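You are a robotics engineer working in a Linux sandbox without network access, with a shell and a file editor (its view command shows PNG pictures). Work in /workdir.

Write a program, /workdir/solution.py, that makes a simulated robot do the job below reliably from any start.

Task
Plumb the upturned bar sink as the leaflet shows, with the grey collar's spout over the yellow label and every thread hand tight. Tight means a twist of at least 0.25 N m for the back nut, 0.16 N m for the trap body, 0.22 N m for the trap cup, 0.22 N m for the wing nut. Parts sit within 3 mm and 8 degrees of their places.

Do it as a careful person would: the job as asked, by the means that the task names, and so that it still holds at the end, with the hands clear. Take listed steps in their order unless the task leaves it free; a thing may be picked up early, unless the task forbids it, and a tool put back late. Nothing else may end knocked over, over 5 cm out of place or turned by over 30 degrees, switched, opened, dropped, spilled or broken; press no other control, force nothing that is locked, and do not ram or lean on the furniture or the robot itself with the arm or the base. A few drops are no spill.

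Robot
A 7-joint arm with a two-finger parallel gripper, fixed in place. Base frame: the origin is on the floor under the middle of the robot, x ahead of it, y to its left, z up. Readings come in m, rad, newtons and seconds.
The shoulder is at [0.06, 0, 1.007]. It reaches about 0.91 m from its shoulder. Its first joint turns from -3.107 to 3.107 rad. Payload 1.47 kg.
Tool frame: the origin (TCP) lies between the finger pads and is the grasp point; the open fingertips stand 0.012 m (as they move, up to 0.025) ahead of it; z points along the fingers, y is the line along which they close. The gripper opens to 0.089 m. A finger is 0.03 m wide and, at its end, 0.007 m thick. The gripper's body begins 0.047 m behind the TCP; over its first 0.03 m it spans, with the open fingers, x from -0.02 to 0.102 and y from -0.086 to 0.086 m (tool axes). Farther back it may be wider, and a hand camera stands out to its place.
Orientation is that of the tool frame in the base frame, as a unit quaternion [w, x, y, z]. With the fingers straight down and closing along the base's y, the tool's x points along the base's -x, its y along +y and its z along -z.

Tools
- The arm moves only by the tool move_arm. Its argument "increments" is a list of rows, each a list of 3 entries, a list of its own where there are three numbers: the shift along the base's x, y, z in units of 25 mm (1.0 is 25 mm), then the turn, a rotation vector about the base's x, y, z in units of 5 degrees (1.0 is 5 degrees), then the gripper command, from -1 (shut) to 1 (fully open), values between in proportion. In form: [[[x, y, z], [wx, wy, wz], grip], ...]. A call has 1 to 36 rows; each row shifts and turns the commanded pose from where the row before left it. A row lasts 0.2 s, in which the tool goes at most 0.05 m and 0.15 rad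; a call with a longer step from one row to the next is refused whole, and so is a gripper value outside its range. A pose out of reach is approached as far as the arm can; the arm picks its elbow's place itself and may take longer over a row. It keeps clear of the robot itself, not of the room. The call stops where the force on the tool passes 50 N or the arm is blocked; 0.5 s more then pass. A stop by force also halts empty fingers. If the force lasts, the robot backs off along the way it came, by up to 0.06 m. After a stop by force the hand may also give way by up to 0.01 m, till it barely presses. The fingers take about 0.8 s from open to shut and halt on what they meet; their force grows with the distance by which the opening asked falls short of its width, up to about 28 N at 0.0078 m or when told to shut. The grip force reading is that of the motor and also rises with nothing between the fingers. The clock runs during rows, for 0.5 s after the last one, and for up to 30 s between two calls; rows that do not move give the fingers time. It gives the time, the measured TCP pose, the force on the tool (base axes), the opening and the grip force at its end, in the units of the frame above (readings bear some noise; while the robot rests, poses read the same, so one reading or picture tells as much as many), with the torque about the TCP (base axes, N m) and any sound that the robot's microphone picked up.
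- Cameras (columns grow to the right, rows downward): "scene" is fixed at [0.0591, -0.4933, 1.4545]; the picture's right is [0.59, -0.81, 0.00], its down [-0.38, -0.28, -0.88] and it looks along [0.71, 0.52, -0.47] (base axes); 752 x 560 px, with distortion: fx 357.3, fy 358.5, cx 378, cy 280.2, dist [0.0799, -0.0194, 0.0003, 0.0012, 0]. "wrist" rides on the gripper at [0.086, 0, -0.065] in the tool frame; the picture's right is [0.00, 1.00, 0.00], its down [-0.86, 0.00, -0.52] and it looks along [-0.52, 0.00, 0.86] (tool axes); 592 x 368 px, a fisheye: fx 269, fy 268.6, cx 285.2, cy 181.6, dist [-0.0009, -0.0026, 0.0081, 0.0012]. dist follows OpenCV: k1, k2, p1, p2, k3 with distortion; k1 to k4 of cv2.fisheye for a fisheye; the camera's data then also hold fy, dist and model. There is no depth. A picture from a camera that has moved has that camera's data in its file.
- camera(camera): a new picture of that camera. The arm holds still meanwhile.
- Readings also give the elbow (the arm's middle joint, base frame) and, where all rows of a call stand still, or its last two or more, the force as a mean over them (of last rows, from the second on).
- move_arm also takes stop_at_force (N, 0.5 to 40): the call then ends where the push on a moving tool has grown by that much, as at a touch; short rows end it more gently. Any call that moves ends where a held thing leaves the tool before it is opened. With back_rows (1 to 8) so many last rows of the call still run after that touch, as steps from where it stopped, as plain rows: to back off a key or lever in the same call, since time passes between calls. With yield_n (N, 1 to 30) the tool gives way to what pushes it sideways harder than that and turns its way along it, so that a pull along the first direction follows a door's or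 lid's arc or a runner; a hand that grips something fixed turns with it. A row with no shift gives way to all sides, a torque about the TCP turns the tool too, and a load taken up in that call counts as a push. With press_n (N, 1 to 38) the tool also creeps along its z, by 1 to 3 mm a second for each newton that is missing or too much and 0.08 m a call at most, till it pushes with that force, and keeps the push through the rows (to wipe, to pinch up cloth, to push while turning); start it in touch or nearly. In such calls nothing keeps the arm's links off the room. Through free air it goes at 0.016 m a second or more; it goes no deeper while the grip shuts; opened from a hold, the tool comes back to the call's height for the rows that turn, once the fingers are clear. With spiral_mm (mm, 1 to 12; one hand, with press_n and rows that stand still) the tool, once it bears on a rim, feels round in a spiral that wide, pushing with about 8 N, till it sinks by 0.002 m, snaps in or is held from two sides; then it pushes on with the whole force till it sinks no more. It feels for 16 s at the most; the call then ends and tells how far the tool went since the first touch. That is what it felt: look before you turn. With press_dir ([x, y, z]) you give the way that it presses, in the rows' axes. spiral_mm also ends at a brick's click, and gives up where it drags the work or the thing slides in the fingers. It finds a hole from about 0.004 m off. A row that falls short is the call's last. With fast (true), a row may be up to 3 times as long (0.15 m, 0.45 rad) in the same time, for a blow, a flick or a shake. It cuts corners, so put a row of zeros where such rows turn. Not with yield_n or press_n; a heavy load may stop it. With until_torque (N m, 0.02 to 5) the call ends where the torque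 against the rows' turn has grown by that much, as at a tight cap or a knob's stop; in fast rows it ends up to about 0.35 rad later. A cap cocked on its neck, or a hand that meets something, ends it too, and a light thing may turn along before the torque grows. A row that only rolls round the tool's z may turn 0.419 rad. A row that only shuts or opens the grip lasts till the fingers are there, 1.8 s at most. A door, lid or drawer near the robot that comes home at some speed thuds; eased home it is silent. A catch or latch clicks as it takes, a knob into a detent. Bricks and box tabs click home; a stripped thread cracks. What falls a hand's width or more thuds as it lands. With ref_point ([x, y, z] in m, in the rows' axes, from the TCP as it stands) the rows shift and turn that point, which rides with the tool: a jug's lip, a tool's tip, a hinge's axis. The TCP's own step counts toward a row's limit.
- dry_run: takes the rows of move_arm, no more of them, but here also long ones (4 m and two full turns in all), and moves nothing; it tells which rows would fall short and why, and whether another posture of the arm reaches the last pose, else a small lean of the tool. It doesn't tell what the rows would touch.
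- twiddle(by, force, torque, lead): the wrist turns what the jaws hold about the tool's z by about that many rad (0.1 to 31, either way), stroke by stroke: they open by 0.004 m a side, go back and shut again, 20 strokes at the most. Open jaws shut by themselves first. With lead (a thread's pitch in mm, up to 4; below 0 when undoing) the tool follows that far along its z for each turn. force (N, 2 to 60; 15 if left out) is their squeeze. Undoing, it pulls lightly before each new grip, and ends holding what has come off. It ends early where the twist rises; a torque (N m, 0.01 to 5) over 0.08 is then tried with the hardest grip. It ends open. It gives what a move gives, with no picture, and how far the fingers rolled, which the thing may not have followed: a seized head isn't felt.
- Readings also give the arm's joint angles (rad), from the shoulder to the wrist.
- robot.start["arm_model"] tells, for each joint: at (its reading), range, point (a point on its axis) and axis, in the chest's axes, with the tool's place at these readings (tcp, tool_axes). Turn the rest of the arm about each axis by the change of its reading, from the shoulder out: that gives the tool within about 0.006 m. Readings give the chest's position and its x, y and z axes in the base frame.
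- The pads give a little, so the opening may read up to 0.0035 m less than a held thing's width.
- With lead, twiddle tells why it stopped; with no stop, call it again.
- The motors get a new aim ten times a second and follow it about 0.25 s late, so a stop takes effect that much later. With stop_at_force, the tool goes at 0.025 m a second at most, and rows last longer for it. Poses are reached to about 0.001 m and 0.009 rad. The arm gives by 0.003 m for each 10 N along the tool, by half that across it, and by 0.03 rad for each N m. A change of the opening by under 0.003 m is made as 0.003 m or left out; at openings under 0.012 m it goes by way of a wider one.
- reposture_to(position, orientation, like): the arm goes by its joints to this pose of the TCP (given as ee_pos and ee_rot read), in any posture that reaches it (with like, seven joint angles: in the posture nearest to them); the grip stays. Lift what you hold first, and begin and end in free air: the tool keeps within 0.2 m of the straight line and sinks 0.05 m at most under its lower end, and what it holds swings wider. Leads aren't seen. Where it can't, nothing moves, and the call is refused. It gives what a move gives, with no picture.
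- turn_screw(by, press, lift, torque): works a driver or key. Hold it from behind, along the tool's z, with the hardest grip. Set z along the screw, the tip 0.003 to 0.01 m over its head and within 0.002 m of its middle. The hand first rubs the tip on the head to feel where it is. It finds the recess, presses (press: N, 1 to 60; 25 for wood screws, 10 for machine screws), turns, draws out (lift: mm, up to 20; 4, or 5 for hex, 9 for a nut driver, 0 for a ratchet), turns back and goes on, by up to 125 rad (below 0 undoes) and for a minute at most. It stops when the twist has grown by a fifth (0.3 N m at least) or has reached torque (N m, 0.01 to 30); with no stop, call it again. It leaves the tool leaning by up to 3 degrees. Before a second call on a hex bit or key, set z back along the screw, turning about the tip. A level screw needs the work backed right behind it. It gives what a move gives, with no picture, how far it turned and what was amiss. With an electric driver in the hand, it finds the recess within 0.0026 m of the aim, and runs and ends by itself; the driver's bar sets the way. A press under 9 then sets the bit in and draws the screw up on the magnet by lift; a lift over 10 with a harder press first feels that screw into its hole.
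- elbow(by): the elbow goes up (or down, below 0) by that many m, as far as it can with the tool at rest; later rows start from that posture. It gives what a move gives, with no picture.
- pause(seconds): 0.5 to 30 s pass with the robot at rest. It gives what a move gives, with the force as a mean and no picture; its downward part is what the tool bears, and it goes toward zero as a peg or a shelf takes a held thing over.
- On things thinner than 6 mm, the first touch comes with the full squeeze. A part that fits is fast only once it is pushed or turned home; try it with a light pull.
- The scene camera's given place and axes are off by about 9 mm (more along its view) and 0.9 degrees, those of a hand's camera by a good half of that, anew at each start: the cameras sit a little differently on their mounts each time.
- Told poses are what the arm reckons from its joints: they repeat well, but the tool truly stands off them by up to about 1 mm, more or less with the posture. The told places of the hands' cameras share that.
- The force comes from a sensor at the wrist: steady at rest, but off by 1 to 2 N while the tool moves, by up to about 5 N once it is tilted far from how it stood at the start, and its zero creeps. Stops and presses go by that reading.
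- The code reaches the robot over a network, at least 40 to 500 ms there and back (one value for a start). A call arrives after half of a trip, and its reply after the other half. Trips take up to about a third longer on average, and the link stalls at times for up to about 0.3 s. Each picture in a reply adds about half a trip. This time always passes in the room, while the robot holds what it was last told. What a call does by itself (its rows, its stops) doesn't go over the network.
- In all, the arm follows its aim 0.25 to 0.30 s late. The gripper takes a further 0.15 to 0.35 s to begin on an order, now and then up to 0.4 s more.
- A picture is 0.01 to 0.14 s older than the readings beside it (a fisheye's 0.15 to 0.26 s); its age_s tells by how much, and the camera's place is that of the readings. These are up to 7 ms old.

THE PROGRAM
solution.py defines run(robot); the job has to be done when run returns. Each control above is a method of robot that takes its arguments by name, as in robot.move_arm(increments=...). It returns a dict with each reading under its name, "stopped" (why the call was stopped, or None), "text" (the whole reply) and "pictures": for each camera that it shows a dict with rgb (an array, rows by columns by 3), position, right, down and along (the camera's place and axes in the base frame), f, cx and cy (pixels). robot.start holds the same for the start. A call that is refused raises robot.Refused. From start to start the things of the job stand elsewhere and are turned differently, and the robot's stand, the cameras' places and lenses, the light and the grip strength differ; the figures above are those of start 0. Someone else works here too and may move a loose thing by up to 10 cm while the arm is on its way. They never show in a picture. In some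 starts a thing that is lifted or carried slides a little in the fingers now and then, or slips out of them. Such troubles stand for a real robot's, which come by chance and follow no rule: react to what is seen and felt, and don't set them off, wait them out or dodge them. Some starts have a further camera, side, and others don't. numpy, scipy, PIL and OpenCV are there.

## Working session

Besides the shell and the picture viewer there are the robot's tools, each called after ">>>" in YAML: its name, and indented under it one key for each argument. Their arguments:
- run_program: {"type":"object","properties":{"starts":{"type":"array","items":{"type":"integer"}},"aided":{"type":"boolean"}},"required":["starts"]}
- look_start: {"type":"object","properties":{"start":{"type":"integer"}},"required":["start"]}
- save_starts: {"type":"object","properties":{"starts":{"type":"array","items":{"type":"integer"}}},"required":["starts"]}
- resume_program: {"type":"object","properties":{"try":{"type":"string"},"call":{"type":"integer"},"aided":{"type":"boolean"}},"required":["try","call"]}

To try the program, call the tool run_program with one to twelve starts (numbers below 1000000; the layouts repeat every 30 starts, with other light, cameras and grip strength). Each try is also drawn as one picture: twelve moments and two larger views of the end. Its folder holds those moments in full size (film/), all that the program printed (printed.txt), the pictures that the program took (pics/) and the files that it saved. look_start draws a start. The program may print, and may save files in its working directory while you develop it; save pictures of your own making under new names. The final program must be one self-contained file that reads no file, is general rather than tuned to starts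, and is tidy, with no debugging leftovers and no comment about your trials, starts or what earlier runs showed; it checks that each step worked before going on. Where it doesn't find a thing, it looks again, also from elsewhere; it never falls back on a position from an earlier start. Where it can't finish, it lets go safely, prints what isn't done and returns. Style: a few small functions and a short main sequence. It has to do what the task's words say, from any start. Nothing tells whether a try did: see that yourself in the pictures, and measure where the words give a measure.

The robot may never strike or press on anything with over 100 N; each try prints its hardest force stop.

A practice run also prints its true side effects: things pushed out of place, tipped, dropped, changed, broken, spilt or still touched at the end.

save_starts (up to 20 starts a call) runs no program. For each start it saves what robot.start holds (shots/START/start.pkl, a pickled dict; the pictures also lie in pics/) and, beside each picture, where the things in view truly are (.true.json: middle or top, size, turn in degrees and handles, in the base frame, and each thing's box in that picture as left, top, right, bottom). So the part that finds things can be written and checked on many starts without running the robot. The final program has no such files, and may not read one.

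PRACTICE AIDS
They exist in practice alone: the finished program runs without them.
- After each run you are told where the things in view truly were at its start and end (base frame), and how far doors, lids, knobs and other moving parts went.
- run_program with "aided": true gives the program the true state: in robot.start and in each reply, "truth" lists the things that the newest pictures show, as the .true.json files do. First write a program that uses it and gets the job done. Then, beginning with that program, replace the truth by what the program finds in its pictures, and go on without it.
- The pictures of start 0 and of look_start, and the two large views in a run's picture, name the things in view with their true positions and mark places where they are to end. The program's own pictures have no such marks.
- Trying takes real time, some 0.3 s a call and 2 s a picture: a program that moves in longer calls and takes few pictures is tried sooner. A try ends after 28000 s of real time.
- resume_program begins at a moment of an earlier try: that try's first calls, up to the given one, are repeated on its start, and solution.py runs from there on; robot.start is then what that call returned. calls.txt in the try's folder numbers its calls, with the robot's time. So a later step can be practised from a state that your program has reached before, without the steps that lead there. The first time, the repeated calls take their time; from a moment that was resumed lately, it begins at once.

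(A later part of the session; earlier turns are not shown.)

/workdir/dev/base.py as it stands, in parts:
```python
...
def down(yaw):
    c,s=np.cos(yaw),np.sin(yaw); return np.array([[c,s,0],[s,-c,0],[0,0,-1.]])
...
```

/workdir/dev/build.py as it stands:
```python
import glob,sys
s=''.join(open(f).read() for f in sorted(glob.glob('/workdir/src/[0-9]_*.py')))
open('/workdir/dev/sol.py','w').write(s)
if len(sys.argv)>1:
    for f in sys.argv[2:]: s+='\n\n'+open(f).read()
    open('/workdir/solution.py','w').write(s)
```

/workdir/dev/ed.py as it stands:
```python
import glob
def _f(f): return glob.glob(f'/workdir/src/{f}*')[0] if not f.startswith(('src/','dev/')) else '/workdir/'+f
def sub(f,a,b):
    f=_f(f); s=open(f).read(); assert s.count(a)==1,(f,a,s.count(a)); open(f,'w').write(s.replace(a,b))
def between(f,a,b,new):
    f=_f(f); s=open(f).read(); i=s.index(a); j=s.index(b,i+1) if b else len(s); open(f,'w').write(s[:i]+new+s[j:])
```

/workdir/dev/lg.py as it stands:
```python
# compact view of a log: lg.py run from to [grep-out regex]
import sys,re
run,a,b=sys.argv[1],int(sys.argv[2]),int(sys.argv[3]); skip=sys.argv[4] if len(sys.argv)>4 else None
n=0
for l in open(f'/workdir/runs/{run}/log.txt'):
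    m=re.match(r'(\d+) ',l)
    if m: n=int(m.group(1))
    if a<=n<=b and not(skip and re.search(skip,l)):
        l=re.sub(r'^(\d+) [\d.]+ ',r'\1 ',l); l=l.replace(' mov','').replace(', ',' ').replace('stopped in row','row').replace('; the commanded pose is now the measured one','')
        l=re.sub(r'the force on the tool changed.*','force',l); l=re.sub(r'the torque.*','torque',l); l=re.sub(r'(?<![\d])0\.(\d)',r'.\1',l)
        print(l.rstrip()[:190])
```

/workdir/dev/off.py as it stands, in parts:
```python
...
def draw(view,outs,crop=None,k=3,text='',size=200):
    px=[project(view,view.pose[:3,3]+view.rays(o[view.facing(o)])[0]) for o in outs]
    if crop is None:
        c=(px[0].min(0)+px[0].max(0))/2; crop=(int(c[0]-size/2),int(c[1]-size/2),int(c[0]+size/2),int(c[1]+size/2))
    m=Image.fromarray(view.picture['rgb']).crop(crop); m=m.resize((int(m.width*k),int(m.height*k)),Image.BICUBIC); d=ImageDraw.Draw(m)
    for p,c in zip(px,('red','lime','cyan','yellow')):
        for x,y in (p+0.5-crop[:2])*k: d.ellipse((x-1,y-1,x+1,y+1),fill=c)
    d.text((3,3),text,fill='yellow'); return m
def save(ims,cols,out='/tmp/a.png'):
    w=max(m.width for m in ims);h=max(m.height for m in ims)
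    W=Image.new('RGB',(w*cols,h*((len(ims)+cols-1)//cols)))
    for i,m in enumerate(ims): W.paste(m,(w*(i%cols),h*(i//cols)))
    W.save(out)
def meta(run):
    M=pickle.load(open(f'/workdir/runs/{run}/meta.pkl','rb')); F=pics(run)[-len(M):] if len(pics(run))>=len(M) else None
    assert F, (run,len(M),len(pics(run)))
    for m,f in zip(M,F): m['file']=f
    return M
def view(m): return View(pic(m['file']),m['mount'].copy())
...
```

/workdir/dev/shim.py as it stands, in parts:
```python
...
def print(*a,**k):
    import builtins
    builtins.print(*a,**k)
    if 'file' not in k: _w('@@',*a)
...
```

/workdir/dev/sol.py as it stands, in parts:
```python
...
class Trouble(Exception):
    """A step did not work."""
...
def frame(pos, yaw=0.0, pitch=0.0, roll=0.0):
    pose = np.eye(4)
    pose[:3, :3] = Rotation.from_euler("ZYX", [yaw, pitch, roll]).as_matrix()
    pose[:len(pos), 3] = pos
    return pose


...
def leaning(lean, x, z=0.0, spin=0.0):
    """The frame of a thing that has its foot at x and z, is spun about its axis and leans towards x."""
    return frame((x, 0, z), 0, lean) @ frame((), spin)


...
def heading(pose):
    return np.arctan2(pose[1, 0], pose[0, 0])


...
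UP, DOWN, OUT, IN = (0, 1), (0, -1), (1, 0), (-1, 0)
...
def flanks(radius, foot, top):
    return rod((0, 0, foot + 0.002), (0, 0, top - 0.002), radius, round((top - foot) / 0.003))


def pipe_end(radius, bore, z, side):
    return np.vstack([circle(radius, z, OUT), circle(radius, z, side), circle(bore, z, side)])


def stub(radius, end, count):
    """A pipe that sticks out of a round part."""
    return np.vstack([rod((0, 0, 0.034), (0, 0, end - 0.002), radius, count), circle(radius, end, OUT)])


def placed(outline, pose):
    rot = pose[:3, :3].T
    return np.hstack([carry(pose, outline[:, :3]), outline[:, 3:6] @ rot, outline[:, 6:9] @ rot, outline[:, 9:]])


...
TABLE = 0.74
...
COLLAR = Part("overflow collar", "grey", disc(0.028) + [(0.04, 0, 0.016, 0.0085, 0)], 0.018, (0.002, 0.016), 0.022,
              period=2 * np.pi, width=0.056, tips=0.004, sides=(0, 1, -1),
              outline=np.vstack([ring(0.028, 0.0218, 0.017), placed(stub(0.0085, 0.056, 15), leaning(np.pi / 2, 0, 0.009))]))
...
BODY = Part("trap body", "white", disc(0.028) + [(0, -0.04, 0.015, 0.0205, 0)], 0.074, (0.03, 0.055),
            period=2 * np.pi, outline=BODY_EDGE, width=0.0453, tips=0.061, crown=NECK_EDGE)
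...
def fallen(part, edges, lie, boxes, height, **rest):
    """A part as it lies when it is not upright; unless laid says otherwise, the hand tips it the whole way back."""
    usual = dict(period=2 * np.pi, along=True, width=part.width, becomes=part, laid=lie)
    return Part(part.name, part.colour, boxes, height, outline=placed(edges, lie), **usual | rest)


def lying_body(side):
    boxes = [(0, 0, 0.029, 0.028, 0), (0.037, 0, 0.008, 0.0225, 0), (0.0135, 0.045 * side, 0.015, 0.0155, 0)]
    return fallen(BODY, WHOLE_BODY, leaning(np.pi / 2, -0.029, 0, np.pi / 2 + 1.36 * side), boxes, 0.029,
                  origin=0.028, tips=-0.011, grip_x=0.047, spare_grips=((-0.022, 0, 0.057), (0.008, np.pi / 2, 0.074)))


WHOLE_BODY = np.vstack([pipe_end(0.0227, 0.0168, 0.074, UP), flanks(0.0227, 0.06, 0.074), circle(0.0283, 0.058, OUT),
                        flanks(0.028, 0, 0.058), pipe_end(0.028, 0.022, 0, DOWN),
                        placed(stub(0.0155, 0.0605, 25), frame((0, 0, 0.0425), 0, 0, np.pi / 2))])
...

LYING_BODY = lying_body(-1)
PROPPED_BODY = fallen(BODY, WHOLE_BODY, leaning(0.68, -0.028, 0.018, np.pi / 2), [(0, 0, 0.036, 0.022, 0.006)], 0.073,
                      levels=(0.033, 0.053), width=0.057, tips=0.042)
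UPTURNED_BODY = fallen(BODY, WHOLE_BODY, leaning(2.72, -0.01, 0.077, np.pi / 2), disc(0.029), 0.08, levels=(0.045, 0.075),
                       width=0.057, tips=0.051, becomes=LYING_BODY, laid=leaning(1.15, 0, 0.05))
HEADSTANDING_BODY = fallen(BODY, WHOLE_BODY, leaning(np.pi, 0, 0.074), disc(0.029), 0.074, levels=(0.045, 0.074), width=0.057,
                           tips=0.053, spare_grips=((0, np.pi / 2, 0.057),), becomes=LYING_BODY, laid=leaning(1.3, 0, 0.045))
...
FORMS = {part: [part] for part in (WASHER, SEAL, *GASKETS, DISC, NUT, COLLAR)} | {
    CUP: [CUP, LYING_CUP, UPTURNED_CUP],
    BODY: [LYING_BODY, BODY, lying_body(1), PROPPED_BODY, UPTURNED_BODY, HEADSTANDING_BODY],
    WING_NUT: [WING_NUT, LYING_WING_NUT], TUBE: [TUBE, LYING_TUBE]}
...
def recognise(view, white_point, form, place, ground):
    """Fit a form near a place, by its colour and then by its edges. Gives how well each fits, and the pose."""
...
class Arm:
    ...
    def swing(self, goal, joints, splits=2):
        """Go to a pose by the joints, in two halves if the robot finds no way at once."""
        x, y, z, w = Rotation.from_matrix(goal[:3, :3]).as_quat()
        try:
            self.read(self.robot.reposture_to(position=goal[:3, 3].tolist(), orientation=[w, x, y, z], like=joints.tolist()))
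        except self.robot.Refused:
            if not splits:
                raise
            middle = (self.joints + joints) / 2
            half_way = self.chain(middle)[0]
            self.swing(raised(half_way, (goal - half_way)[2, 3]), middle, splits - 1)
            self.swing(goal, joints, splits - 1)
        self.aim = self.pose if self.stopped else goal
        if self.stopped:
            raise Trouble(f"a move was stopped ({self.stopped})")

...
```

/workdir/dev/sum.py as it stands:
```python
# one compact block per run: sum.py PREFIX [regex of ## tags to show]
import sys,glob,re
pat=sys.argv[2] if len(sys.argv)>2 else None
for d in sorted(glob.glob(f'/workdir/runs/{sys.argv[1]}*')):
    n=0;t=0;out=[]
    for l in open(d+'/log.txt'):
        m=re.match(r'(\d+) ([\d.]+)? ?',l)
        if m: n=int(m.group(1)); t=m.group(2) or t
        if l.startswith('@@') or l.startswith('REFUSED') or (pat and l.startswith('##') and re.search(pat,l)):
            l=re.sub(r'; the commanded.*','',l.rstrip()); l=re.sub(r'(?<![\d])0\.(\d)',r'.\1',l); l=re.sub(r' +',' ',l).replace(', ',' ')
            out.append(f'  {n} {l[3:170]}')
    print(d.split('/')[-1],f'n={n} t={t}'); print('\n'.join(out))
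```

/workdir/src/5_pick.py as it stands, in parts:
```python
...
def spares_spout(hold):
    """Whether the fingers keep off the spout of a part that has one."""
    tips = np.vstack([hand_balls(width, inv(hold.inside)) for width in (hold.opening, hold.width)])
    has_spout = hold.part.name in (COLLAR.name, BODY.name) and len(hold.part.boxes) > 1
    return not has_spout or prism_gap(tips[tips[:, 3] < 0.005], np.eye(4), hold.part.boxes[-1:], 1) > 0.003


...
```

View /tmp/a.png

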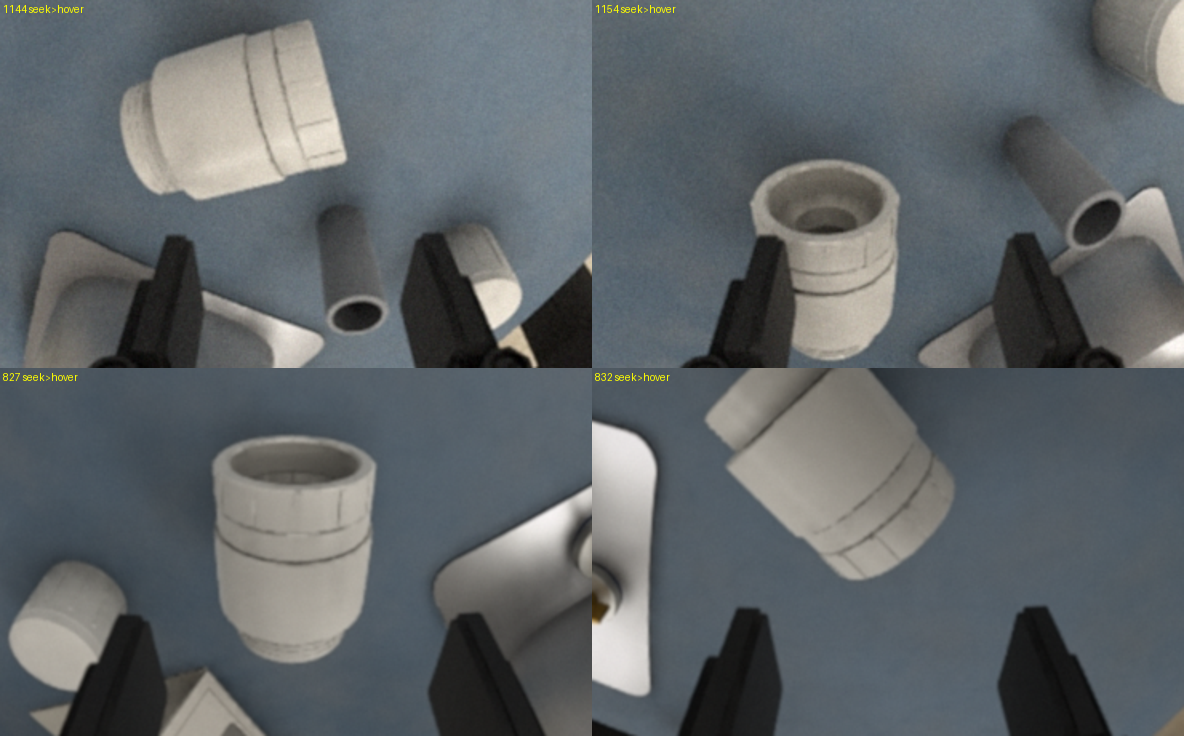

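```bash
cd /workdir/dev; python3 sum.py 043_start241 "(locate|took) trap body" | sed -n '10,16p' | cut -c1-250;python3 lg.py 043_start241 691 730 "survey>" | cut -c1-170; python3 - <<'E'
from off import *
for run in ('043_start240','043_start241'):
    last=None
    for m in meta(run):
        t=[t for t in m['truth'] if t['name']=='trap body']
        if t:
            k=(t[0]['centre'],t[0]['yaw'],t[0]['tilt'],t[0].get('foot_top_z'))
            if k!=last: print(run,m['n'],m['who'],k)
            last=k
E
```

```text
  683 locate trap body score=.23 share=.5 slant=.0 form=4 all=[[.45 .35] [.36 .31] [.4 .29] [.46 .27] [.23 .5] [.24 .22]] at [.6977 .1295 .74 ] yaw 65.4 ERR [ 21.5 9.3 -37. 
  691 locate trap body score=.53 share=.42 slant=.0 form=4 all=[[.55 .25] [.57 .26] [.53 .28] [.56 .33] [.53 .42] [.54 .23]] at [.6977 .1294 .74 ] yaw 66.1 ERR [ 21.5 9.2 -3
  699 locate trap body score=.54 share=.41 slant=.0 form=4 all=[[.55 .27] [.57 .27] [.54 .28] [.56 .3] [.54 .41] [.54 .17]] at [.6978 .1292 .74 ] yaw 66.4 ERR [ 21.7 9. -37.
  708 took trap body at [.6977 .1293 .74 ] yaw 66.4 ERR [ 21.5 9.1 -37. ] .4 tilt 156
  727 locate trap body score=.39 share=.3 slant=.0 form=2 all=[[.38 .23] [.29 .24] [.39 .3] [.34 .18] [.42 .21] [.42 .19]] at [ .627 -.0208 .768 ] yaw 66.3 ERR [ 10.9 -28.9 
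  727 trap body: it is not where it was seen
  754 locate trap body score=.46 share=.24 slant=.0 form=3 all=[[.46 .2] [.4 .25] [.46 .19] [.46 .24] [.45 .2] [.45 .12]] at [ .6188 -.0184 .74 ] yaw 69.9 ERR [ 2.7 -26.4 -4
691 seek>hover camera
## locate trap body score=.53 share=.42 slant=.0 form=4 all=[[.55 .25] [.57 .26] [.53 .28] [.56 .33] [.53 .42] [.54 .23]] at [.6977 .1294 .74  ] yaw 66.1 ERR [ 21.5   9.2
692 pick_up>pick_up>pick_up>hover>travel [.6973 .1293 .9569] y1.14 t0 j-.95 F[.3 1.0 .4] T.03 o.0721 g.1
693 pick_up>pick_up>pick_up>hover>travel [.6978 .1295 .9764] y1.14 t0 j-.95 F[.4 1.1 .5] T.02 o.0721 g.1
694 pick_up>pick_up>pick_up>hover>travel [.6084 .1114 .9759] y1.14 t0 j-.95 F[.5 .7 .2] T.02 o.0721 g.1
695 pick_up>pick_up>pick_up>hover>travel rep [.6084 .1117 .9763] y1.15 t0 j-.96 F[.1 .7 .4] T.02 o.0721 g.0
696 pick_up>pick_up>pick_up>hover>travel [.6976 .1289 .9763] y1.15 t0 j-.96 F[.2 1.2 .4] T.02 o.0721 g.1
697 pick_up>pick_up>pick_up>hover>travel [.6976 .1288 .9565] y1.15 t0 j-.96 F[-.1 .8 .8] T.02 o.0721 g.0
698 pick_up>pick_up>pick_up>hover>travel [.6973 .1289 .886] y1.15 t0 j-.96 F[.3 .6 .3] T.01 o.0721 g.0
699 pick_up>pick_up>pick_up>hover camera
## locate trap body score=.54 share=.41 slant=.0 form=4 all=[[.55 .27] [.57 .27] [.54 .28] [.56 .3] [.54 .41] [.54 .17]] at [.6978 .1292 .74  ] yaw 66.4 ERR [ 21.7   9.  
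700 pick_up>pick_up>pick_up [.6969 .129 .8524] y1.16 t0 j-.96 F[.3 .8 .2] T.01 o.0721 g.1
701 pick_up>pick_up>pick_up [.6988 .1289 .8543] y1.16 t0 j-.96 F[.4 .8 .6] T.02 o.0721 g.0
702 pick_up>pick_up>pick_up>settle [.6986 .1289 .8548] y1.16 t0 j-.96 F[.5 1.0 .4] T.01 o.0721 g.0
703 pick_up>pick_up>pick_up>settle [.6975 .1301 .854] y1.16 t0 j-.96 F[.2 .5 .3] T.01 o.0721 g.0
704 pick_up>pick_up>pick_up>settle [.6988 .129 .8539] y1.16 t0 j-.96 F[.2 .9 .5] T.01 o.0721 g.0
705 pick_up>pick_up>pick_up>settle [.6977 .129 .854] y1.16 t0 j-.96 F[.0 .6 .5] T.02 o.0721 g.0
706 pick_up>pick_up>pick_up>feel [.6978 .1291 .8128] y1.16 t0 j-.96 F[.4 .5 .3] T.02 o.0721 g.0
707 pick_up>pick_up>pick_up>grip [.6978 .1291 .813] y1.16 t0 j-.96 F[.5 .7 .9] T.02 o.0567 g27.8
708 pick_up>pick_up camera
## took trap body  at [.6977 .1293 .74  ] yaw 66.4 ERR [ 21.5   9.1 -37. ] .4 tilt 156
## way sink low=[.84 .85 .85 .85 .85 .84 .82] j=[.2 .78 -.0 1.35 .0 1.01 -.96] at [ .6196 -.0183  .8223] yaw 60.2 ERR [ 146.3 -291.3   82.3] 149.2 tilt 0
709 set_aside>bring [.6972 .129 .8425] y1.16 t0 j-.96 F[-.2 .8 -.4] T.03 o.0567 g27.9
710 set_aside>bring rep [.6851 .1054 .8535] y1.18 t13 j-1.18 F[.3 .9 .1] T.03 o.0567 g28.1
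711 set_aside>bring rep [.6714 .0802 .8528] y1.16 t25 j-1.41 F[-.2 1.4 .5] T.02 o.0567 g27.6
712 set_aside>bring rep [.659 .0559 .8489] y1.10 t37 j-1.61 F[-1.1 1.3 .6] T-.1 o.0567 g27.8
713 set_aside>bring rep [.6451 .0311 .8454] y1.04 t47 j-1.88 F[-.5 2.2 .6] T-.09 o.0567 g27.7
714 set_aside>bring rep [.6326 .0061 .8435] y1.00 t57 j-2.18 F[.1 3.2 .9] T-.13 o.0567 g27.9
715 set_aside>bring rep [.6193 -.0185 .8251] y1.06 t66 j-2.51 F[-.3 3.5 .6] T-.3 o.0567 g27.1
## way sink j=[.0 -.01 -.0 .0 -.0 .0 .0] at [ .6196 -.0183  .8223] yaw 60.2 ERR [ 146.3 -291.3   82.3] 149.2 tilt 0
716 set_aside>bring [.6198 -.0186 .8221] y1.06 t66 j-2.51 F[.0 3.3 .6] T-.26 o.0567 g28.1
717 set_aside>feel [.6199 -.0185 .8075] y1.06 t66 j-2.54 F[-.1 3.3 1.5] T-.29 o.0567 g27.7 STOP row 7: force
718 set_aside>let_go>grip [.6199 -.0184 .8075] y1.06 t66 j-2.54 F[.0 3.3 1.2] T-.25 o.0721 g.0
719 set_aside [.6191 -.0183 .8375] y1.06 t66 j-2.48 F[-.2 3.8 1.3] T-.31 o.0721 g.1
720 set_aside>travel [.6194 -.018 .9759] y1.05 t66 j-2.20 F[-.2 4.2 1.4] T-.34 o.0721 g.2
721 set_aside>travel rep [.6203 -.0002 .9756] y1.05 t0 j-1.06 F[.4 .9 .3] T.02 o.0721 g.0
722 set_aside>travel [.63 .0002 .9756] y1.05 t0 j-1.06 F[.5 .6 .4] T.02 o.0721 g.0
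723 pick_up>pick_up>pick_up>hover>travel [.6196 .0 .9758] y1.05 t0 j-1.06 F[.1 .2 .5] T.01 o.0721 g.1
724 pick_up>pick_up>pick_up>hover>travel rep [.6189 .0374 .9758] y1.04 t0 j-.98 F[.2 .8 .4] T.01 o.0721 g.2
725 pick_up>pick_up>pick_up>hover>travel [.6538 .041 .9761] y1.05 t0 j-.97 F[.5 .6 .5] T.01 o.0598 g.1
726 pick_up>pick_up>pick_up>hover>travel [.6534 .0404 .8653] y1.05 t0 j-.97 F[.2 .3 .0] T.02 o.0598 g.0
727 pick_up>pick_up>pick_up>hover camera
## locate trap body score=.39 share=.3 slant=.0 form=2 all=[[.38 .23] [.29 .24] [.39 .3] [.34 .18] [.42 .21] [.42 .19]] at [ .627  -.0208  .768 ] yaw 66.3 ERR [ 10.9 -28.
@@ trap body: it is not where it was seen
043_start240 3 survey ([0.706, -0.113, 0.765], 11.0, 90, [0.728, 0.802])
043_start240 725 pick_up>pick_up ([0.705, -0.113, 0.765], 12.0, 90, [0.728, 0.802])
043_start240 736 survey ([0.711, -0.086, 0.777], 87.0, 156, [0.724, 0.829])
043_start240 829 pick_up>pick_up ([0.711, -0.084, 0.776], 79.0, 154, [0.721, 0.832])
043_start240 856 pick_up>pick_up>pick_up>hover ([0.694, -0.202, 0.784], -48.0, 90, [0.74, 0.828])
043_start241 3 survey ([0.653, 0.155, 0.765], -93.0, 90, [0.728, 0.802])
043_start241 634 pick_up>pick_up ([0.653, 0.156, 0.765], -93.0, 90, [0.728, 0.802])
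043_start241 646 survey ([0.694, 0.121, 0.777], -24.0, 156, [0.725, 0.828])
043_start241 727 pick_up>pick_up>pick_up>hover ([0.634, 0.007, 0.784], -30.0, 90, [0.74, 0.828])
```

```bash
cd /workdir/dev; python3 sum.py 043_start242 "(hold|plan|took) overflow" | grep -i overflow | cut -c1-200; python3 sum.py 043_start244 "(hold|plan|took|locate) blue" | grep blue | cut -c1-200; python3 sum.py 043_start245 "(hold|plan|took|locate|hook) red" | grep red | cut -c1-200; grep -h -B1 "held thing left" ../runs/043*/log.txt | grep STOP | cut -c1-130
```

```text
  404 took overflow collar at [.5534 .5273 .74 ] yaw 157.9 ERR [-.6 .5 0. ] -.1 tilt 0
  433 took overflow collar at [.4209 .5699 .74 ] yaw 167.7 ERR [-.8 -.2 -0. ] -.3 tilt 0
  444 hold overflow collar at [.4973 .0054 .9409] yaw -92.8 ERR [-.4 .5 -.1] 4.2 tilt 3
  444 plan overflow collar share=.22 shift=[-.1 .06 -2.0] at [.4974 .0053 .9429] yaw -92.8 ERR [-.3 .4 1.9] 4.2 tilt 3
  444 overflow collar: it sits askew in the fingers
  491 took overflow collar at [ .6606 -.1505 .74 ] yaw 101.0 ERR [-.1 .3 0. ] .0 tilt 0
  500 hold overflow collar at [.5016 .0055 .9408] yaw -92.8 ERR [-.1 .5 -.2] .2 tilt 0
  500 plan overflow collar share=.52 shift=[-.93 .04 .0] at [.5017 .0045 .9408] yaw -92.8 ERR [-.1 -.4 -.2] .2 tilt 0
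  44 locate blue washer score=.86 share=.69 slant=.0 form=0 all=[[.86 .69]] at [.4831 .4138 .756 ] yaw .0 ERR [-.9 -.2 0. ] 97.0 tilt 0
  49 took blue washer at [.4832 .4138 .756 ] yaw 85.9 ERR [-.8 -.2 -0. ] -177.1 tilt 1
  54 blue washer: INJECTED DROP .04
  83 locate blue washer score=.8 share=.61 slant=.0 form=0 all=[[.8 .61]] at [.5326 .4055 .74 ] yaw .0 ERR [ 1.6 .5 -4. ] 94.0 tilt 10
  91 locate blue washer score=.78 share=.74 slant=10.01 form=0 all=[[.78 .74]] at [.531 .4051 .7427] yaw .2 ERR [ 0. .1 -1.3] 94.2 tilt 10
  99 locate blue washer score=.83 share=.62 slant=12.34 form=0 all=[[.83 .62]] at [.5276 .4058 .7407] yaw -2.7 ERR [-3.4 .8 -3.3] 91.3 tilt 10
  109 took blue washer at [.5278 .4064 .7406] yaw -17.0 ERR [-4.2 1.4 -3.4] 80.0 tilt 10
  118 hold blue washer at [.5122 .089 .8188] yaw -88.3 ERR [-.8 2. -4.2] 80.7 tilt 2
  118 plan blue washer share=.59 shift=[-.66 .12 -.06] at [.5121 .0897 .8188] yaw -88.3 ERR [-.9 2.7 -4.2] 80.7 tilt 2
  124 blue washer: it does not go down over its place
  161 locate blue washer score=.86 share=.61 slant=.0 form=0 all=[[.86 .61]] at [ .507 -.1724 .74 ] yaw .0 ERR [-1. .6 0. ] 156.0 tilt 0
  170 took blue washer at [ .507 -.1725 .74 ] yaw -21.1 ERR [-1. .5 -0. ] 134.9 tilt 0
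  175 blue washer: a move was stopped (the held thing left the tool
  200 locate blue washer score=.88 share=.65 slant=.0 form=0 all=[[.88 .65]] at [.5156 .0382 .74 ] yaw .0 ERR [-1.4 .2 -2. ] -153.0 tilt 6
  204 locate blue washer score=.85 share=.63 slant=.0 form=0 all=[[.85 .63]] at [.5159 .0378 .74 ] yaw .0 ERR [-1.1 -.2 -2. ] -153.0 tilt 6
  210 took blue washer at [.5156 .0379 .74 ] yaw 73.6 ERR [-1.4 -.1 -2. ] -79.4 tilt 7
  223 hold blue washer at [.5122 .0928 .8185] yaw -88.3 ERR [-.8 1.8 -2.5] -79.3 tilt 7
  223 plan blue washer share=.41 shift=[.07 -.12 .01] at [.5123 .0927 .8185] yaw -88.3 ERR [-.7 1.7 -2.5] -79.3 tilt 7
  757 locate red seal score=.44 share=.64 slant=.0 form=0 all=[[.44 .64]] at [.4463 .4738 .756 ] yaw .0 ERR [-.7 -.2 0. ] 86.0 tilt 0
  766 took red seal at [.4464 .4737 .756 ] yaw 50.8 ERR [-.6 -.3 0. ] 136.8 tilt 0
  771 red seal: INJECTED DROP .06
  798 locate red seal score=.25 share=.76 slant=20.59 form=0 all=[[.25 .76]] at [.4321 .4744 .7567] yaw .0 ERR [.1 .4 .7] 86.0 tilt 20
  803 locate red seal score=.34 share=.69 slant=20.98 form=0 all=[[.34 .69]] at [.4317 .4747 .7568] yaw -3.2 ERR [-.3 .7 .8] 82.8 tilt 20
  807 locate red seal score=.36 share=.66 slant=20.47 form=0 all=[[.36 .66]] at [.4318 .4742 .7557] yaw .0 ERR [-.2 .2 -.3] 86.0 tilt 20
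  812 red seal: the fingers did not close on it
  838 locate red seal score=.49 share=.58 slant=.0 form=0 all=[[.49 .58]] at [.4343 .4743 .756 ] yaw .0 ERR [-.7 .3 0. ] 87.0 tilt 0
  844 locate red seal score=.48 share=.63 slant=.0 form=0 all=[[.48 .63]] at [.4339 .474 .756 ] yaw .0 ERR [-1.1 0. 0. ] 87.0 tilt 0
  849 took red seal at [.4339 .4741 .756 ] yaw 51.7 ERR [-1.1 -.9 0. ] 138.7 tilt 0
  854 red seal: a move was stopped (the held thing left the tool
  879 locate red seal score=.36 share=.74 slant=.0 form=0 all=[[.36 .74]] at [.5068 .308 .74 ] yaw .0 ERR [-.2 0. 0. ] 120.0 tilt 180
  883 locate red seal score=.34 share=.76 slant=.0 form=0 all=[[.34 .76]] at [.5069 .308 .74 ] yaw .0 ERR [-.1 -0. 0. ] 120.0 tilt 180
  888 took red seal at [.5066 .3084 .74 ] yaw 34.6 ERR [ .6 .4 -0. ] 157.6 tilt 180
  894 red seal: it slipped out of the fingers
  919 locate red seal score=.32 share=.7 slant=.0 form=0 all=[[.32 .7]] at [.5099 .3164 .74 ] yaw .0 ERR [-1.1 .4 0. ] 115.0 tilt 180
  923 locate red seal score=.32 share=.67 slant=.0 form=0 all=[[.32 .67]] at [.5102 .3166 .74 ] yaw .0 ERR [-.8 .6 0. ] 115.0 tilt 180
  929 took red seal at [.5102 .3167 .74 ] yaw 35.1 ERR [-.8 -.3 -0. ] 149.1 tilt 180
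  935 hold red seal at [.4357 .1375 1.0012] yaw 20.5 ERR [-.3 -.5 -.8] 149.5 tilt 180
  935 plan red seal share=.49 shift=[-.45 -.04 .0] at [.4353 .1374 1.0012] yaw 20.5 ERR [-.7 -.6 -.8] 149.5 tilt 180
  942 hook red seal at [.4833 .1533 .9547] yaw 20.7 ERR [ 47.3 15.3 -47.3] 149.7 tilt 180
  944 hook red seal at [.4814 .1558 .9536] yaw 20.3 ERR [ 45.4 17.8 -48.4] 149.3 tilt 180
341 564.6 tighten>roll mov [0.6777, 0.2177, 0.7969] y-1.29 t0 j1.34 F[-0.3, -0.1, -0.2] T0.01 o0.0123 g0.0 STOP stopped in row 1: 
447 726.7 line_up>sight_post>bring rep [0.6715, 0.2761, 0.8359] y-0.06 t0 j0.49 F[-0.3, -0.3, -0.2] T0.01 o0.0448 g0.1 STOP the he
315 557.2 tighten>roll mov [0.4757, 0.1281, 0.7968] y-1.26 t1 j1.24 F[-0.3, 0.7, 0.3] T0.0 o0.0123 g0.1 STOP stopped in row 1: the
347 619.5 tighten>stroke>roll mov [0.5062, 0.1997, 0.7982] y-1.63 t0 j1.61 F[0.1, 0.2, -0.1] T-0.01 o0.0189 g1.0 STOP stopped in r
351 625.7 tighten>roll mov [0.5062, 0.1995, 0.7981] y-1.42 t0 j1.42 F[0.0, -0.2, -0.1] T-0.01 o0.014 g0.1 STOP stopped in row 1: t
387 756.1 tighten>stroke>roll mov [0.5243, 0.0386, 0.7971] y-1.18 t0 j0.95 F[0.6, -0.7, -0.5] T0.02 o0.0105 g1.0 STOP stopped in r
388 756.9 tighten>stroke>roll mov [0.5243, 0.0385, 0.7971] y-1.21 t0 j0.98 F[0.6, -0.4, -0.5] T-0.01 o0.0155 g0.0 STOP stopped in 
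394 766.0 tighten>stroke>roll mov [0.524, 0.0381, 0.7972] y-1.39 t0 j1.15 F[0.3, -0.3, -0.5] T-0.01 o0.0132 g0.1 STOP stopped in r
402 777.1 tighten>roll mov [0.5242, 0.038, 0.7975] y-1.30 t0 j1.07 F[0.5, -0.1, -0.7] T-0.02 o0.0225 g0.0 STOP stopped in row 1: t
564 1076.0 line_up>sight_post>bring rep [0.4516, 0.3474, 0.8845] y0.44 t1 j0.30 F[0.8, 0.1, 0.8] T-0.01 o0.0013 g0.1 STOP the held
175 289.8 line_up>sight_post>bring rep [0.5124, 0.0332, 0.8641] y-1.28 t0 j1.36 F[-0.1, 0.4, 0.4] T0.0 o0.0313 g0.1 STOP the held 
417 695.3 tighten>stroke>roll mov [0.5122, 0.0931, 0.7963] y-1.13 t0 j1.03 F[0.8, -0.5, 0.2] T0.29 o0.0115 g10.5 STOP stopped in r
418 696.0 tighten>stroke>roll mov [0.512, 0.0931, 0.7963] y-1.17 t0 j1.06 F[0.2, 0.5, -0.3] T-0.02 o0.0168 g0.0 STOP stopped in ro
433 719.1 line_up>sight_post>bring rep [0.3903, 0.4413, 0.8452] y0.89 t0 j0.06 F[0.4, -0.1, 0.0] T-0.03 o0.0021 g0.1 STOP the held
766 1288.5 line_up>sight_post>bring rep [0.4928, -0.0106, 0.8702] y-0.04 t1 j0.05 F[0.1, 0.7, -0.2] T-0.05 o0.034 g0.0 STOP the he
345 590.1 tighten>roll mov [0.4822, 0.0104, 0.7968] y-1.20 t1 j0.93 F[-0.6, -0.9, 0.0] T0.0 o0.0132 g0.1 STOP stopped in row 1: th
812 1387.5 pick_up>pick_up>pick_up>grip mov [0.4447, 0.4763, 0.7865] y1.72 t20 j-0.35 F[-0.8, -0.4, -0.4] T-0.03 o0.0 g23.0 STOP s
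854 1463.3 line_up>sight_post>bring rep [0.4253, 0.226, 1.0044] y0.46 t0 j0.09 F[-1.0, -0.3, -0.6] T0.0 o0.0 g23.2 STOP the held t
889 1521.0 line_up>sight_post>bring mov [0.493, 0.3271, 0.8376] y0.60 t0 j0.05 F[-1.0, -0.7, -0.6] T-0.01 o0.0 g22.2 STOP stopped 
```

```bash
cd /workdir/dev; python3 lg.py 043_start243 383 404 | cut -c1-150; python3 lg.py 043_start244 410 426 | cut -c1-150;  python3 lg.py 043_start242 343 352 | cut -c1-150
```

```text
383 tighten>fork_again [.5248 .038 .8104] y2.92 t0 j2.92 F[.4 -.4 -.7] T-.02 o.0127 g.1
384 tighten>fork_again>roll [.5243 .0383 .8097] y.09 t0 j-.18 F[.4 -.2 -.3] T-.01 o.0127 g.0
385 tighten>fork_again [.5242 .038 .8097] y.09 t0 j-.18 F[.5 -.2 -.4] T-.01 o.0127 g.1
386 tighten>fork_again>feel [.5241 .0381 .7971] y.09 t0 j-.20 F[.7 -.4 -.5] T.0 o.0127 g.0
387 tighten>stroke>roll [.5243 .0386 .7971] y-1.18 t0 j.95 F[.6 -.7 -.5] T.02 o.0105 g1.0 STOP row 7: torque
388 tighten>stroke>roll [.5243 .0385 .7971] y-1.21 t0 j.98 F[.6 -.4 -.5] T-.01 o.0155 g.0 STOP row 2: the held thing left the tool
389 tighten>stroke>roll [.5243 .0385 .7971] y-1.24 t0 j1.01 F[.4 -.3 -.7] T-.01 o.0125 g.1
390 tighten>stroke>roll [.5243 .0385 .7971] y-1.27 t0 j1.04 F[.2 -.2 -.8] T-.01 o.0125 g.0
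391 tighten>stroke>roll [.5243 .0385 .7972] y-1.30 t0 j1.06 F[.3 -.3 -.5] T.03 o.0132 g1.4
392 tighten>stroke>roll [.5243 .0386 .7972] y-1.33 t0 j1.09 F[.2 -.2 -.5] T.11 o.014 g3.9
393 tighten>stroke>roll [.5244 .0385 .7974] y-1.37 t0 j1.12 F[.6 -.5 -.3] T.06 o.0145 g2.9
394 tighten>stroke>roll [.524 .0381 .7972] y-1.39 t0 j1.15 F[.3 -.3 -.5] T-.01 o.0132 g.1 STOP row 3: the held thing left the tool
395 tighten>stroke>roll [.5241 .0382 .7972] y-1.42 t0 j1.17 F[.2 -.4 -.6] T-.02 o.0132 g.1
396 tighten>stroke>roll [.5241 .0382 .7972] y-1.45 t0 j1.20 F[.2 -.1 -.5] T-.02 o.0132 g.2
397 tighten>stroke>roll [.5241 .0382 .7972] y-1.48 t0 j1.23 F[.4 -.2 -.5] T-.01 o.0132 g.1
398 tighten>stroke>roll [.5242 .0382 .7973] y-1.51 t0 j1.26 F[.5 -.3 -.5] T-.01 o.0132 g.0
399 tighten>stroke>roll [.5244 .0384 .7974] y-1.54 t0 j1.28 F[.9 .2 -.6] T.0 o.0132 g.1
400 tighten>stroke>roll [.5242 .0364 .7976] y-1.57 t0 j1.30 F[.4 -.5 -.7] T-.02 o.0227 g.6
401 tighten>stroke>roll [.5243 .0382 .7975] y-1.59 t0 j1.32 F[.6 -.2 -.5] T.5 o.014 g17.2 STOP row 2: torque
## stroke wing nut turned=34.95 twist=.51
402 tighten>roll [.5242 .038 .7975] y-1.30 t0 j1.07 F[.5 -.1 -.7] T-.02 o.0225 g.0 STOP row 1: the held thing left the tool
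403 note camera
## fitted wing nut  bar sink [.526 .148 .818] -91.0 0 | wing nut [.525 .038 .767] 107.0 0 t=777.1 n=403
404 pick_up>pick_up>pick_up>hover>travel [.5237 .0377 .9709] y-1.30 t0 j1.40 F[.1 -.5 -.7] T-.02 o.0125 g.0
410 tighten>stroke>roll [.5123 .0932 .7985] y-2.89 t0 j2.58 F[.0 -.5 -.1] T.01 o.0137 g1.0
411 tighten>stroke>roll [.5123 .0932 .7985] y3.08 t0 j2.86 F[-.3 .1 -.1] T.01 o.0137 g.4
## stroke wing nut turned=33.62 twist=.03
412 tighten>fork_again [.5118 .0931 .8109] y3.08 t0 j2.87 F[-.1 .2 .3] T-.02 o.0132 g.1
413 tighten>fork_again [.5127 .0942 .8091] y3.08 t0 j2.88 F[-.1 .3 .0] T-.02 o.0132 g.0
414 tighten>fork_again>roll [.513 .0936 .8099] y.24 t0 j-.21 F[.1 .1 -.2] T-.02 o.0132 g.0
415 tighten>fork_again [.5128 .0933 .8096] y.24 t0 j-.21 F[.0 .1 -.2] T-.02 o.0132 g.1
416 tighten>fork_again>feel [.512 .0935 .7958] y.24 t0 j-.23 F[.3 .5 -.1] T-.02 o.0132 g.0
417 tighten>stroke>roll [.5122 .0931 .7963] y-1.13 t0 j1.03 F[.8 -.5 .2] T.29 o.0115 g10.5 STOP row 7: torque
418 tighten>stroke>roll [.512 .0931 .7963] y-1.17 t0 j1.06 F[.2 .5 -.3] T-.02 o.0168 g.0 STOP row 2: the held thing left the tool
419 tighten>stroke>roll [.5122 .0933 .7963] y-1.20 t0 j1.09 F[.3 .3 .2] T.05 o.0141 g1.9
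420 tighten>stroke>roll [.512 .0936 .7962] y-1.22 t0 j1.11 F[.0 .3 .1] T.33 o.0128 g12.5
## stroke wing nut turned=34.66 twist=.35
421 tighten>roll [.5125 .0929 .7966] y-.93 t0 j.85 F[-.3 .2 -.3] T-.02 o.0132 g.0
422 note camera
## fitted wing nut  bar sink [.51 .203 .818] -88.0 0 | wing nut [.513 .093 .767] -54.0 0 t=700.4 n=422
423 pick_up>pick_up>pick_up>hover>travel [.5115 .0929 .9709] y-.93 t0 j1.17 F[-.1 .2 .2] T-.02 o.0132 g.1
424 pick_up>pick_up>pick_up>hover>travel rep [.3903 .4423 .971] y.89 t0 j.05 F[.0 .2 .0] T-.02 o.0132 g.0
425 pick_up>pick_up>pick_up>hover>travel [.3902 .4415 .831] y.89 t0 j.05 F[.3 .2 .1] T-.01 o.0231 g.1
426 pick_up>pick_up>pick_up>hover camera
## locate lower black gasket score=.53 share=.65 slant=.0 form=0 all=[[.53 .65]] at [.4078 .4273 .756 ] yaw .0 ERR [-.2 -.7  .5] 96.0 tilt 0
343 tighten>stroke>roll [.506 .2 .7979] y-1.51 t0 j1.50 F[-.3 -.4 .2] T.01 o.0136 g.5
344 tighten>stroke>roll [.5059 .2001 .7979] y-1.54 t0 j1.52 F[.1 .3 -.3] T.06 o.0143 g2.3
345 tighten>stroke>roll [.5059 .2002 .7979] y-1.57 t0 j1.55 F[-.2 .1 .1] T.13 o.0157 g3.5
346 tighten>stroke>roll [.5058 .2002 .798] y-1.60 t0 j1.58 F[-.4 .8 -.3] T.18 o.0164 g5.9
347 tighten>stroke>roll [.5062 .1997 .7982] y-1.63 t0 j1.61 F[.1 .2 -.1] T-.01 o.0189 g1.0 STOP row 3: the held thing left the tool
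348 tighten>stroke>roll [.506 .1998 .7982] y-1.65 t0 j1.63 F[.2 .2 -.1] T.12 o.015 g3.7
349 tighten>stroke>roll [.506 .1999 .7982] y-1.68 t0 j1.66 F[-.1 .3 .0] T.2 o.0161 g5.6
350 tighten>stroke>roll [.5059 .2001 .7982] y-1.70 t0 j1.67 F[.0 .2 .2] T.63 o.0161 g20.5
## stroke wing nut turned=34.12 twist=.64
351 tighten>roll [.5062 .1995 .7981] y-1.42 t0 j1.42 F[.0 -.2 -.1] T-.01 o.014 g.1 STOP row 1: the held thing left the tool
352 note camera
## fitted wing nut  bar sink [.501 .09 .818] 87.0 0 | wing nut [.507 .2 .767] 104.0 0 t=625.7 n=352
```

```bash
cd /workdir/dev; cat > p.py <<'E'
from ed import *
between('1_',"def lying_body","WHOLE_BODY = ",'''def lying_body(spin, origin=0.028):
    """The body on its side, with its spout spun by so much from straight down."""
    spout = [(0.0135, 0.045 * np.sign(spin), 0.015, 0.0155, 0)] * bool(spin)
    return fallen(BODY, WHOLE_BODY, leaning(np.pi / 2, -0.029, 0, np.pi / 2 + spin),
                  [(0, 0, 0.029, 0.028, 0), (0.037, 0, 0.008, 0.0225, 0)] + spout, 0.029,
                  origin=origin, tips=-0.011, grip_x=0.047, spare_grips=((-0.022, 0, 0.057), (0.008, np.pi / 2, 0.074)))


''')
sub('1_',"LYING_BODY = lying_body(-1)\n","LYING_BODY, STILTED_BODY = lying_body(-1.36), lying_body(0, 0.0605)\n")
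sub('1_',"becomes=LYING_BODY, laid=leaning(1.15, 0, 0.05))","becomes=STILTED_BODY, laid=leaning(1.15, 0.002, 0.0505))")
sub('1_',"BODY: [LYING_BODY, BODY, lying_body(1), PROPPED_BODY, UPTURNED_BODY, HEADSTANDING_BODY],","BODY: [LYING_BODY, BODY, lying_body(1.36), PROPPED_BODY, UPTURNED_BODY, HEADSTANDING_BODY, STILTED_BODY],")
sub('5_',"has_spout = hold.part.name in (COLLAR.name, BODY.name) and len(hold.part.boxes) > 1","has_spout = hold.part in (COLLAR, BODY) or len(hold.part.boxes) > 2")
sub('3_','''            if not splits:
                raise
''','''            if not splits:
                raise Trouble("the arm finds no way there") from None
''')
E
python3 p.py; python3 build.py; cat > t26.py <<'E'
from off import *
print(np.round(leaning(2.72,-0.01,0.077,np.pi/2)@inv(leaning(np.pi/2,-0.029,0,np.pi/2)),4))
FOOT=np.vstack([pipe_end(0.028,0.022,0,DOWN),flanks(0.028,0,0.058),placed(stub(0.0155,0.0605,25),frame((0,0,0.0425),0,0,np.pi/2))])
ims=[]
for run,ns in (('043_start240',(759,767,775,805,856,1144,1154)),('043_start241',(668,675,683,699,727,827,832,836))):
    M={m['n']:m for m in meta(run)}
    for n in ns:
        m=M[n]; v=view(m); t=[t for t in m['truth'] if t['name']=='trap body'][0]; o=[]
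        for f in FORMS[BODY]:
            o.append(recognise(v,m['white'],f,np.array(t['centre'][:2])-(0.008 if t['tilt']==90 else 0),TABLE))
        k=int(np.argmax([a[0]*a[1]**3 for a in o])); print(run,n,t['tilt'],k,[(round(a[0],2),round(a[1],2)) for a in o],np.round(o[k][2][:3,3],4),round(np.degrees(heading(o[k][2]))),t['centre'],t['yaw'])
        ims.append(draw(v,[placed(FORMS[BODY][k].outline,o[k][2])],k=1.3,size=240,text=str(n)))
save(ims,5)
E
python3 t26.py | sed 's/np.float64//g'
```

```text
[[ 0.4092  0.      0.9124  0.0019]
 [ 0.      1.      0.      0.    ]
 [-0.9124  0.      0.4092  0.0505]
 [ 0.      0.      0.      1.    ]]
043_start240 759 156 4 [((0.51), (0.29)), ((0.5), (0.29)), ((0.51), (0.33)), ((0.52), (0.35)), ((0.42), (0.44)), ((0.42), (0.28)), ((0.5), (0.2))] [ 0.702  -0.0854  0.74  ] 177 [0.711, -0.086, 0.777] 87.0
043_start240 767 156 4 [((0.51), (0.3)), ((0.49), (0.27)), ((0.5), (0.32)), ((0.51), (0.34)), ((0.37), (0.39)), ((0.38), (0.28)), ((0.48), (0.25))] [ 0.7014 -0.085   0.74  ] 177 [0.711, -0.086, 0.777] 87.0
043_start240 775 156 3 [((0.51), (0.25)), ((0.49), (0.25)), ((0.51), (0.28)), ((0.51), (0.33)), ((0.37), (0.32)), ((0.38), (0.25)), ((0.48), (0.26))] [ 0.7046 -0.0846  0.74  ] 4 [0.711, -0.086, 0.777] 87.0
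043_start240 805 156 1 [((0.39), (0.22)), ((0.37), (0.36)), ((0.37), (0.29)), ((0.31), (0.31)), ((0.29), (0.25)), ((0.29), (0.3)), ((0.33), (0.22))] [ 0.7044 -0.0842  0.74  ] -119 [0.711, -0.086, 0.777] 87.0
043_start240 856 90 6 [((0.41), (0.24)), ((0.32), (0.32)), ((0.38), (0.29)), ((0.35), (0.25)), ((0.34), (0.28)), ((0.34), (0.19)), ((0.61), (0.49))] [ 0.6875 -0.2078  0.8005] 42 [0.694, -0.202, 0.784] -48.0
043_start240 1144 90 6 [((0.48), (0.36)), ((0.47), (0.24)), ((0.48), (0.31)), ((0.54), (0.22)), ((0.43), (0.23)), ((0.43), (0.18)), ((0.58), (0.36))] [ 0.6873 -0.207   0.8005] -137 [0.694, -0.202, 0.784] -48.0
043_start240 1154 90 6 [((0.35), (0.25)), ((0.37), (0.34)), ((0.39), (0.21)), ((0.42), (0.27)), ((0.36), (0.22)), ((0.36), (0.28)), ((0.52), (0.37))] [ 0.6883 -0.2063  0.8005] 43 [0.694, -0.202, 0.784] -48.0
043_start241 668 156 4 [((0.45), (0.32)), ((0.4), (0.21)), ((0.46), (0.27)), ((0.46), (0.27)), ((0.27), (0.42)), ((0.28), (0.27)), ((0.51), (0.26))] [0.6974 0.1297 0.74  ] 65 [0.694, 0.121, 0.777] -24.0
043_start241 675 156 4 [((0.55), (0.28)), ((0.55), (0.23)), ((0.54), (0.27)), ((0.55), (0.31)), ((0.5), (0.38)), ((0.51), (0.19)), ((0.59), (0.2))] [0.6973 0.1293 0.74  ] 66 [0.694, 0.121, 0.777] -24.0
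043_start241 683 156 4 [((0.51), (0.35)), ((0.43), (0.31)), ((0.55), (0.29)), ((0.47), (0.27)), ((0.28), (0.5)), ((0.3), (0.22)), ((0.53), (0.23))] [0.6977 0.1295 0.74  ] 65 [0.694, 0.121, 0.777] -24.0
043_start241 699 156 4 [((0.55), (0.24)), ((0.56), (0.25)), ((0.54), (0.27)), ((0.56), (0.3)), ((0.51), (0.39)), ((0.52), (0.18)), ((0.62), (0.15))] [0.6976 0.1293 0.74  ] 67 [0.694, 0.121, 0.777] -24.0
043_start241 727 90 6 [((0.38), (0.24)), ((0.3), (0.26)), ((0.39), (0.28)), ((0.33), (0.22)), ((0.42), (0.18)), ((0.41), (0.18)), ((0.64), (0.38))] [0.6293 0.0009 0.8005] 59 [0.634, 0.007, 0.784] -30.0
043_start241 827 90 6 [((0.46), (0.22)), ((0.38), (0.2)), ((0.44), (0.22)), ((0.44), (0.24)), ((0.43), (0.19)), ((0.43), (0.13)), ((0.64), (0.34))] [0.6295 0.0009 0.8005] 60 [0.634, 0.007, 0.784] -30.0
043_start241 832 90 6 [((0.49), (0.25)), ((0.41), (0.14)), ((0.5), (0.24)), ((0.49), (0.15)), ((0.45), (0.18)), ((0.45), (0.18)), ((0.64), (0.39))] [ 6.307e-01 -3.000e-04  8.005e-01] 61 [0.634, 0.007, 0.784] -30.0
043_start241 836 90 6 [((0.48), (0.29)), ((0.4), (0.13)), ((0.48), (0.27)), ((0.48), (0.23)), ((0.44), (0.19)), ((0.44), (0.18)), ((0.62), (0.29))] [6.296e-01 8.000e-04 8.005e-01] 60 [0.634, 0.007, 0.784] -30.0
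```

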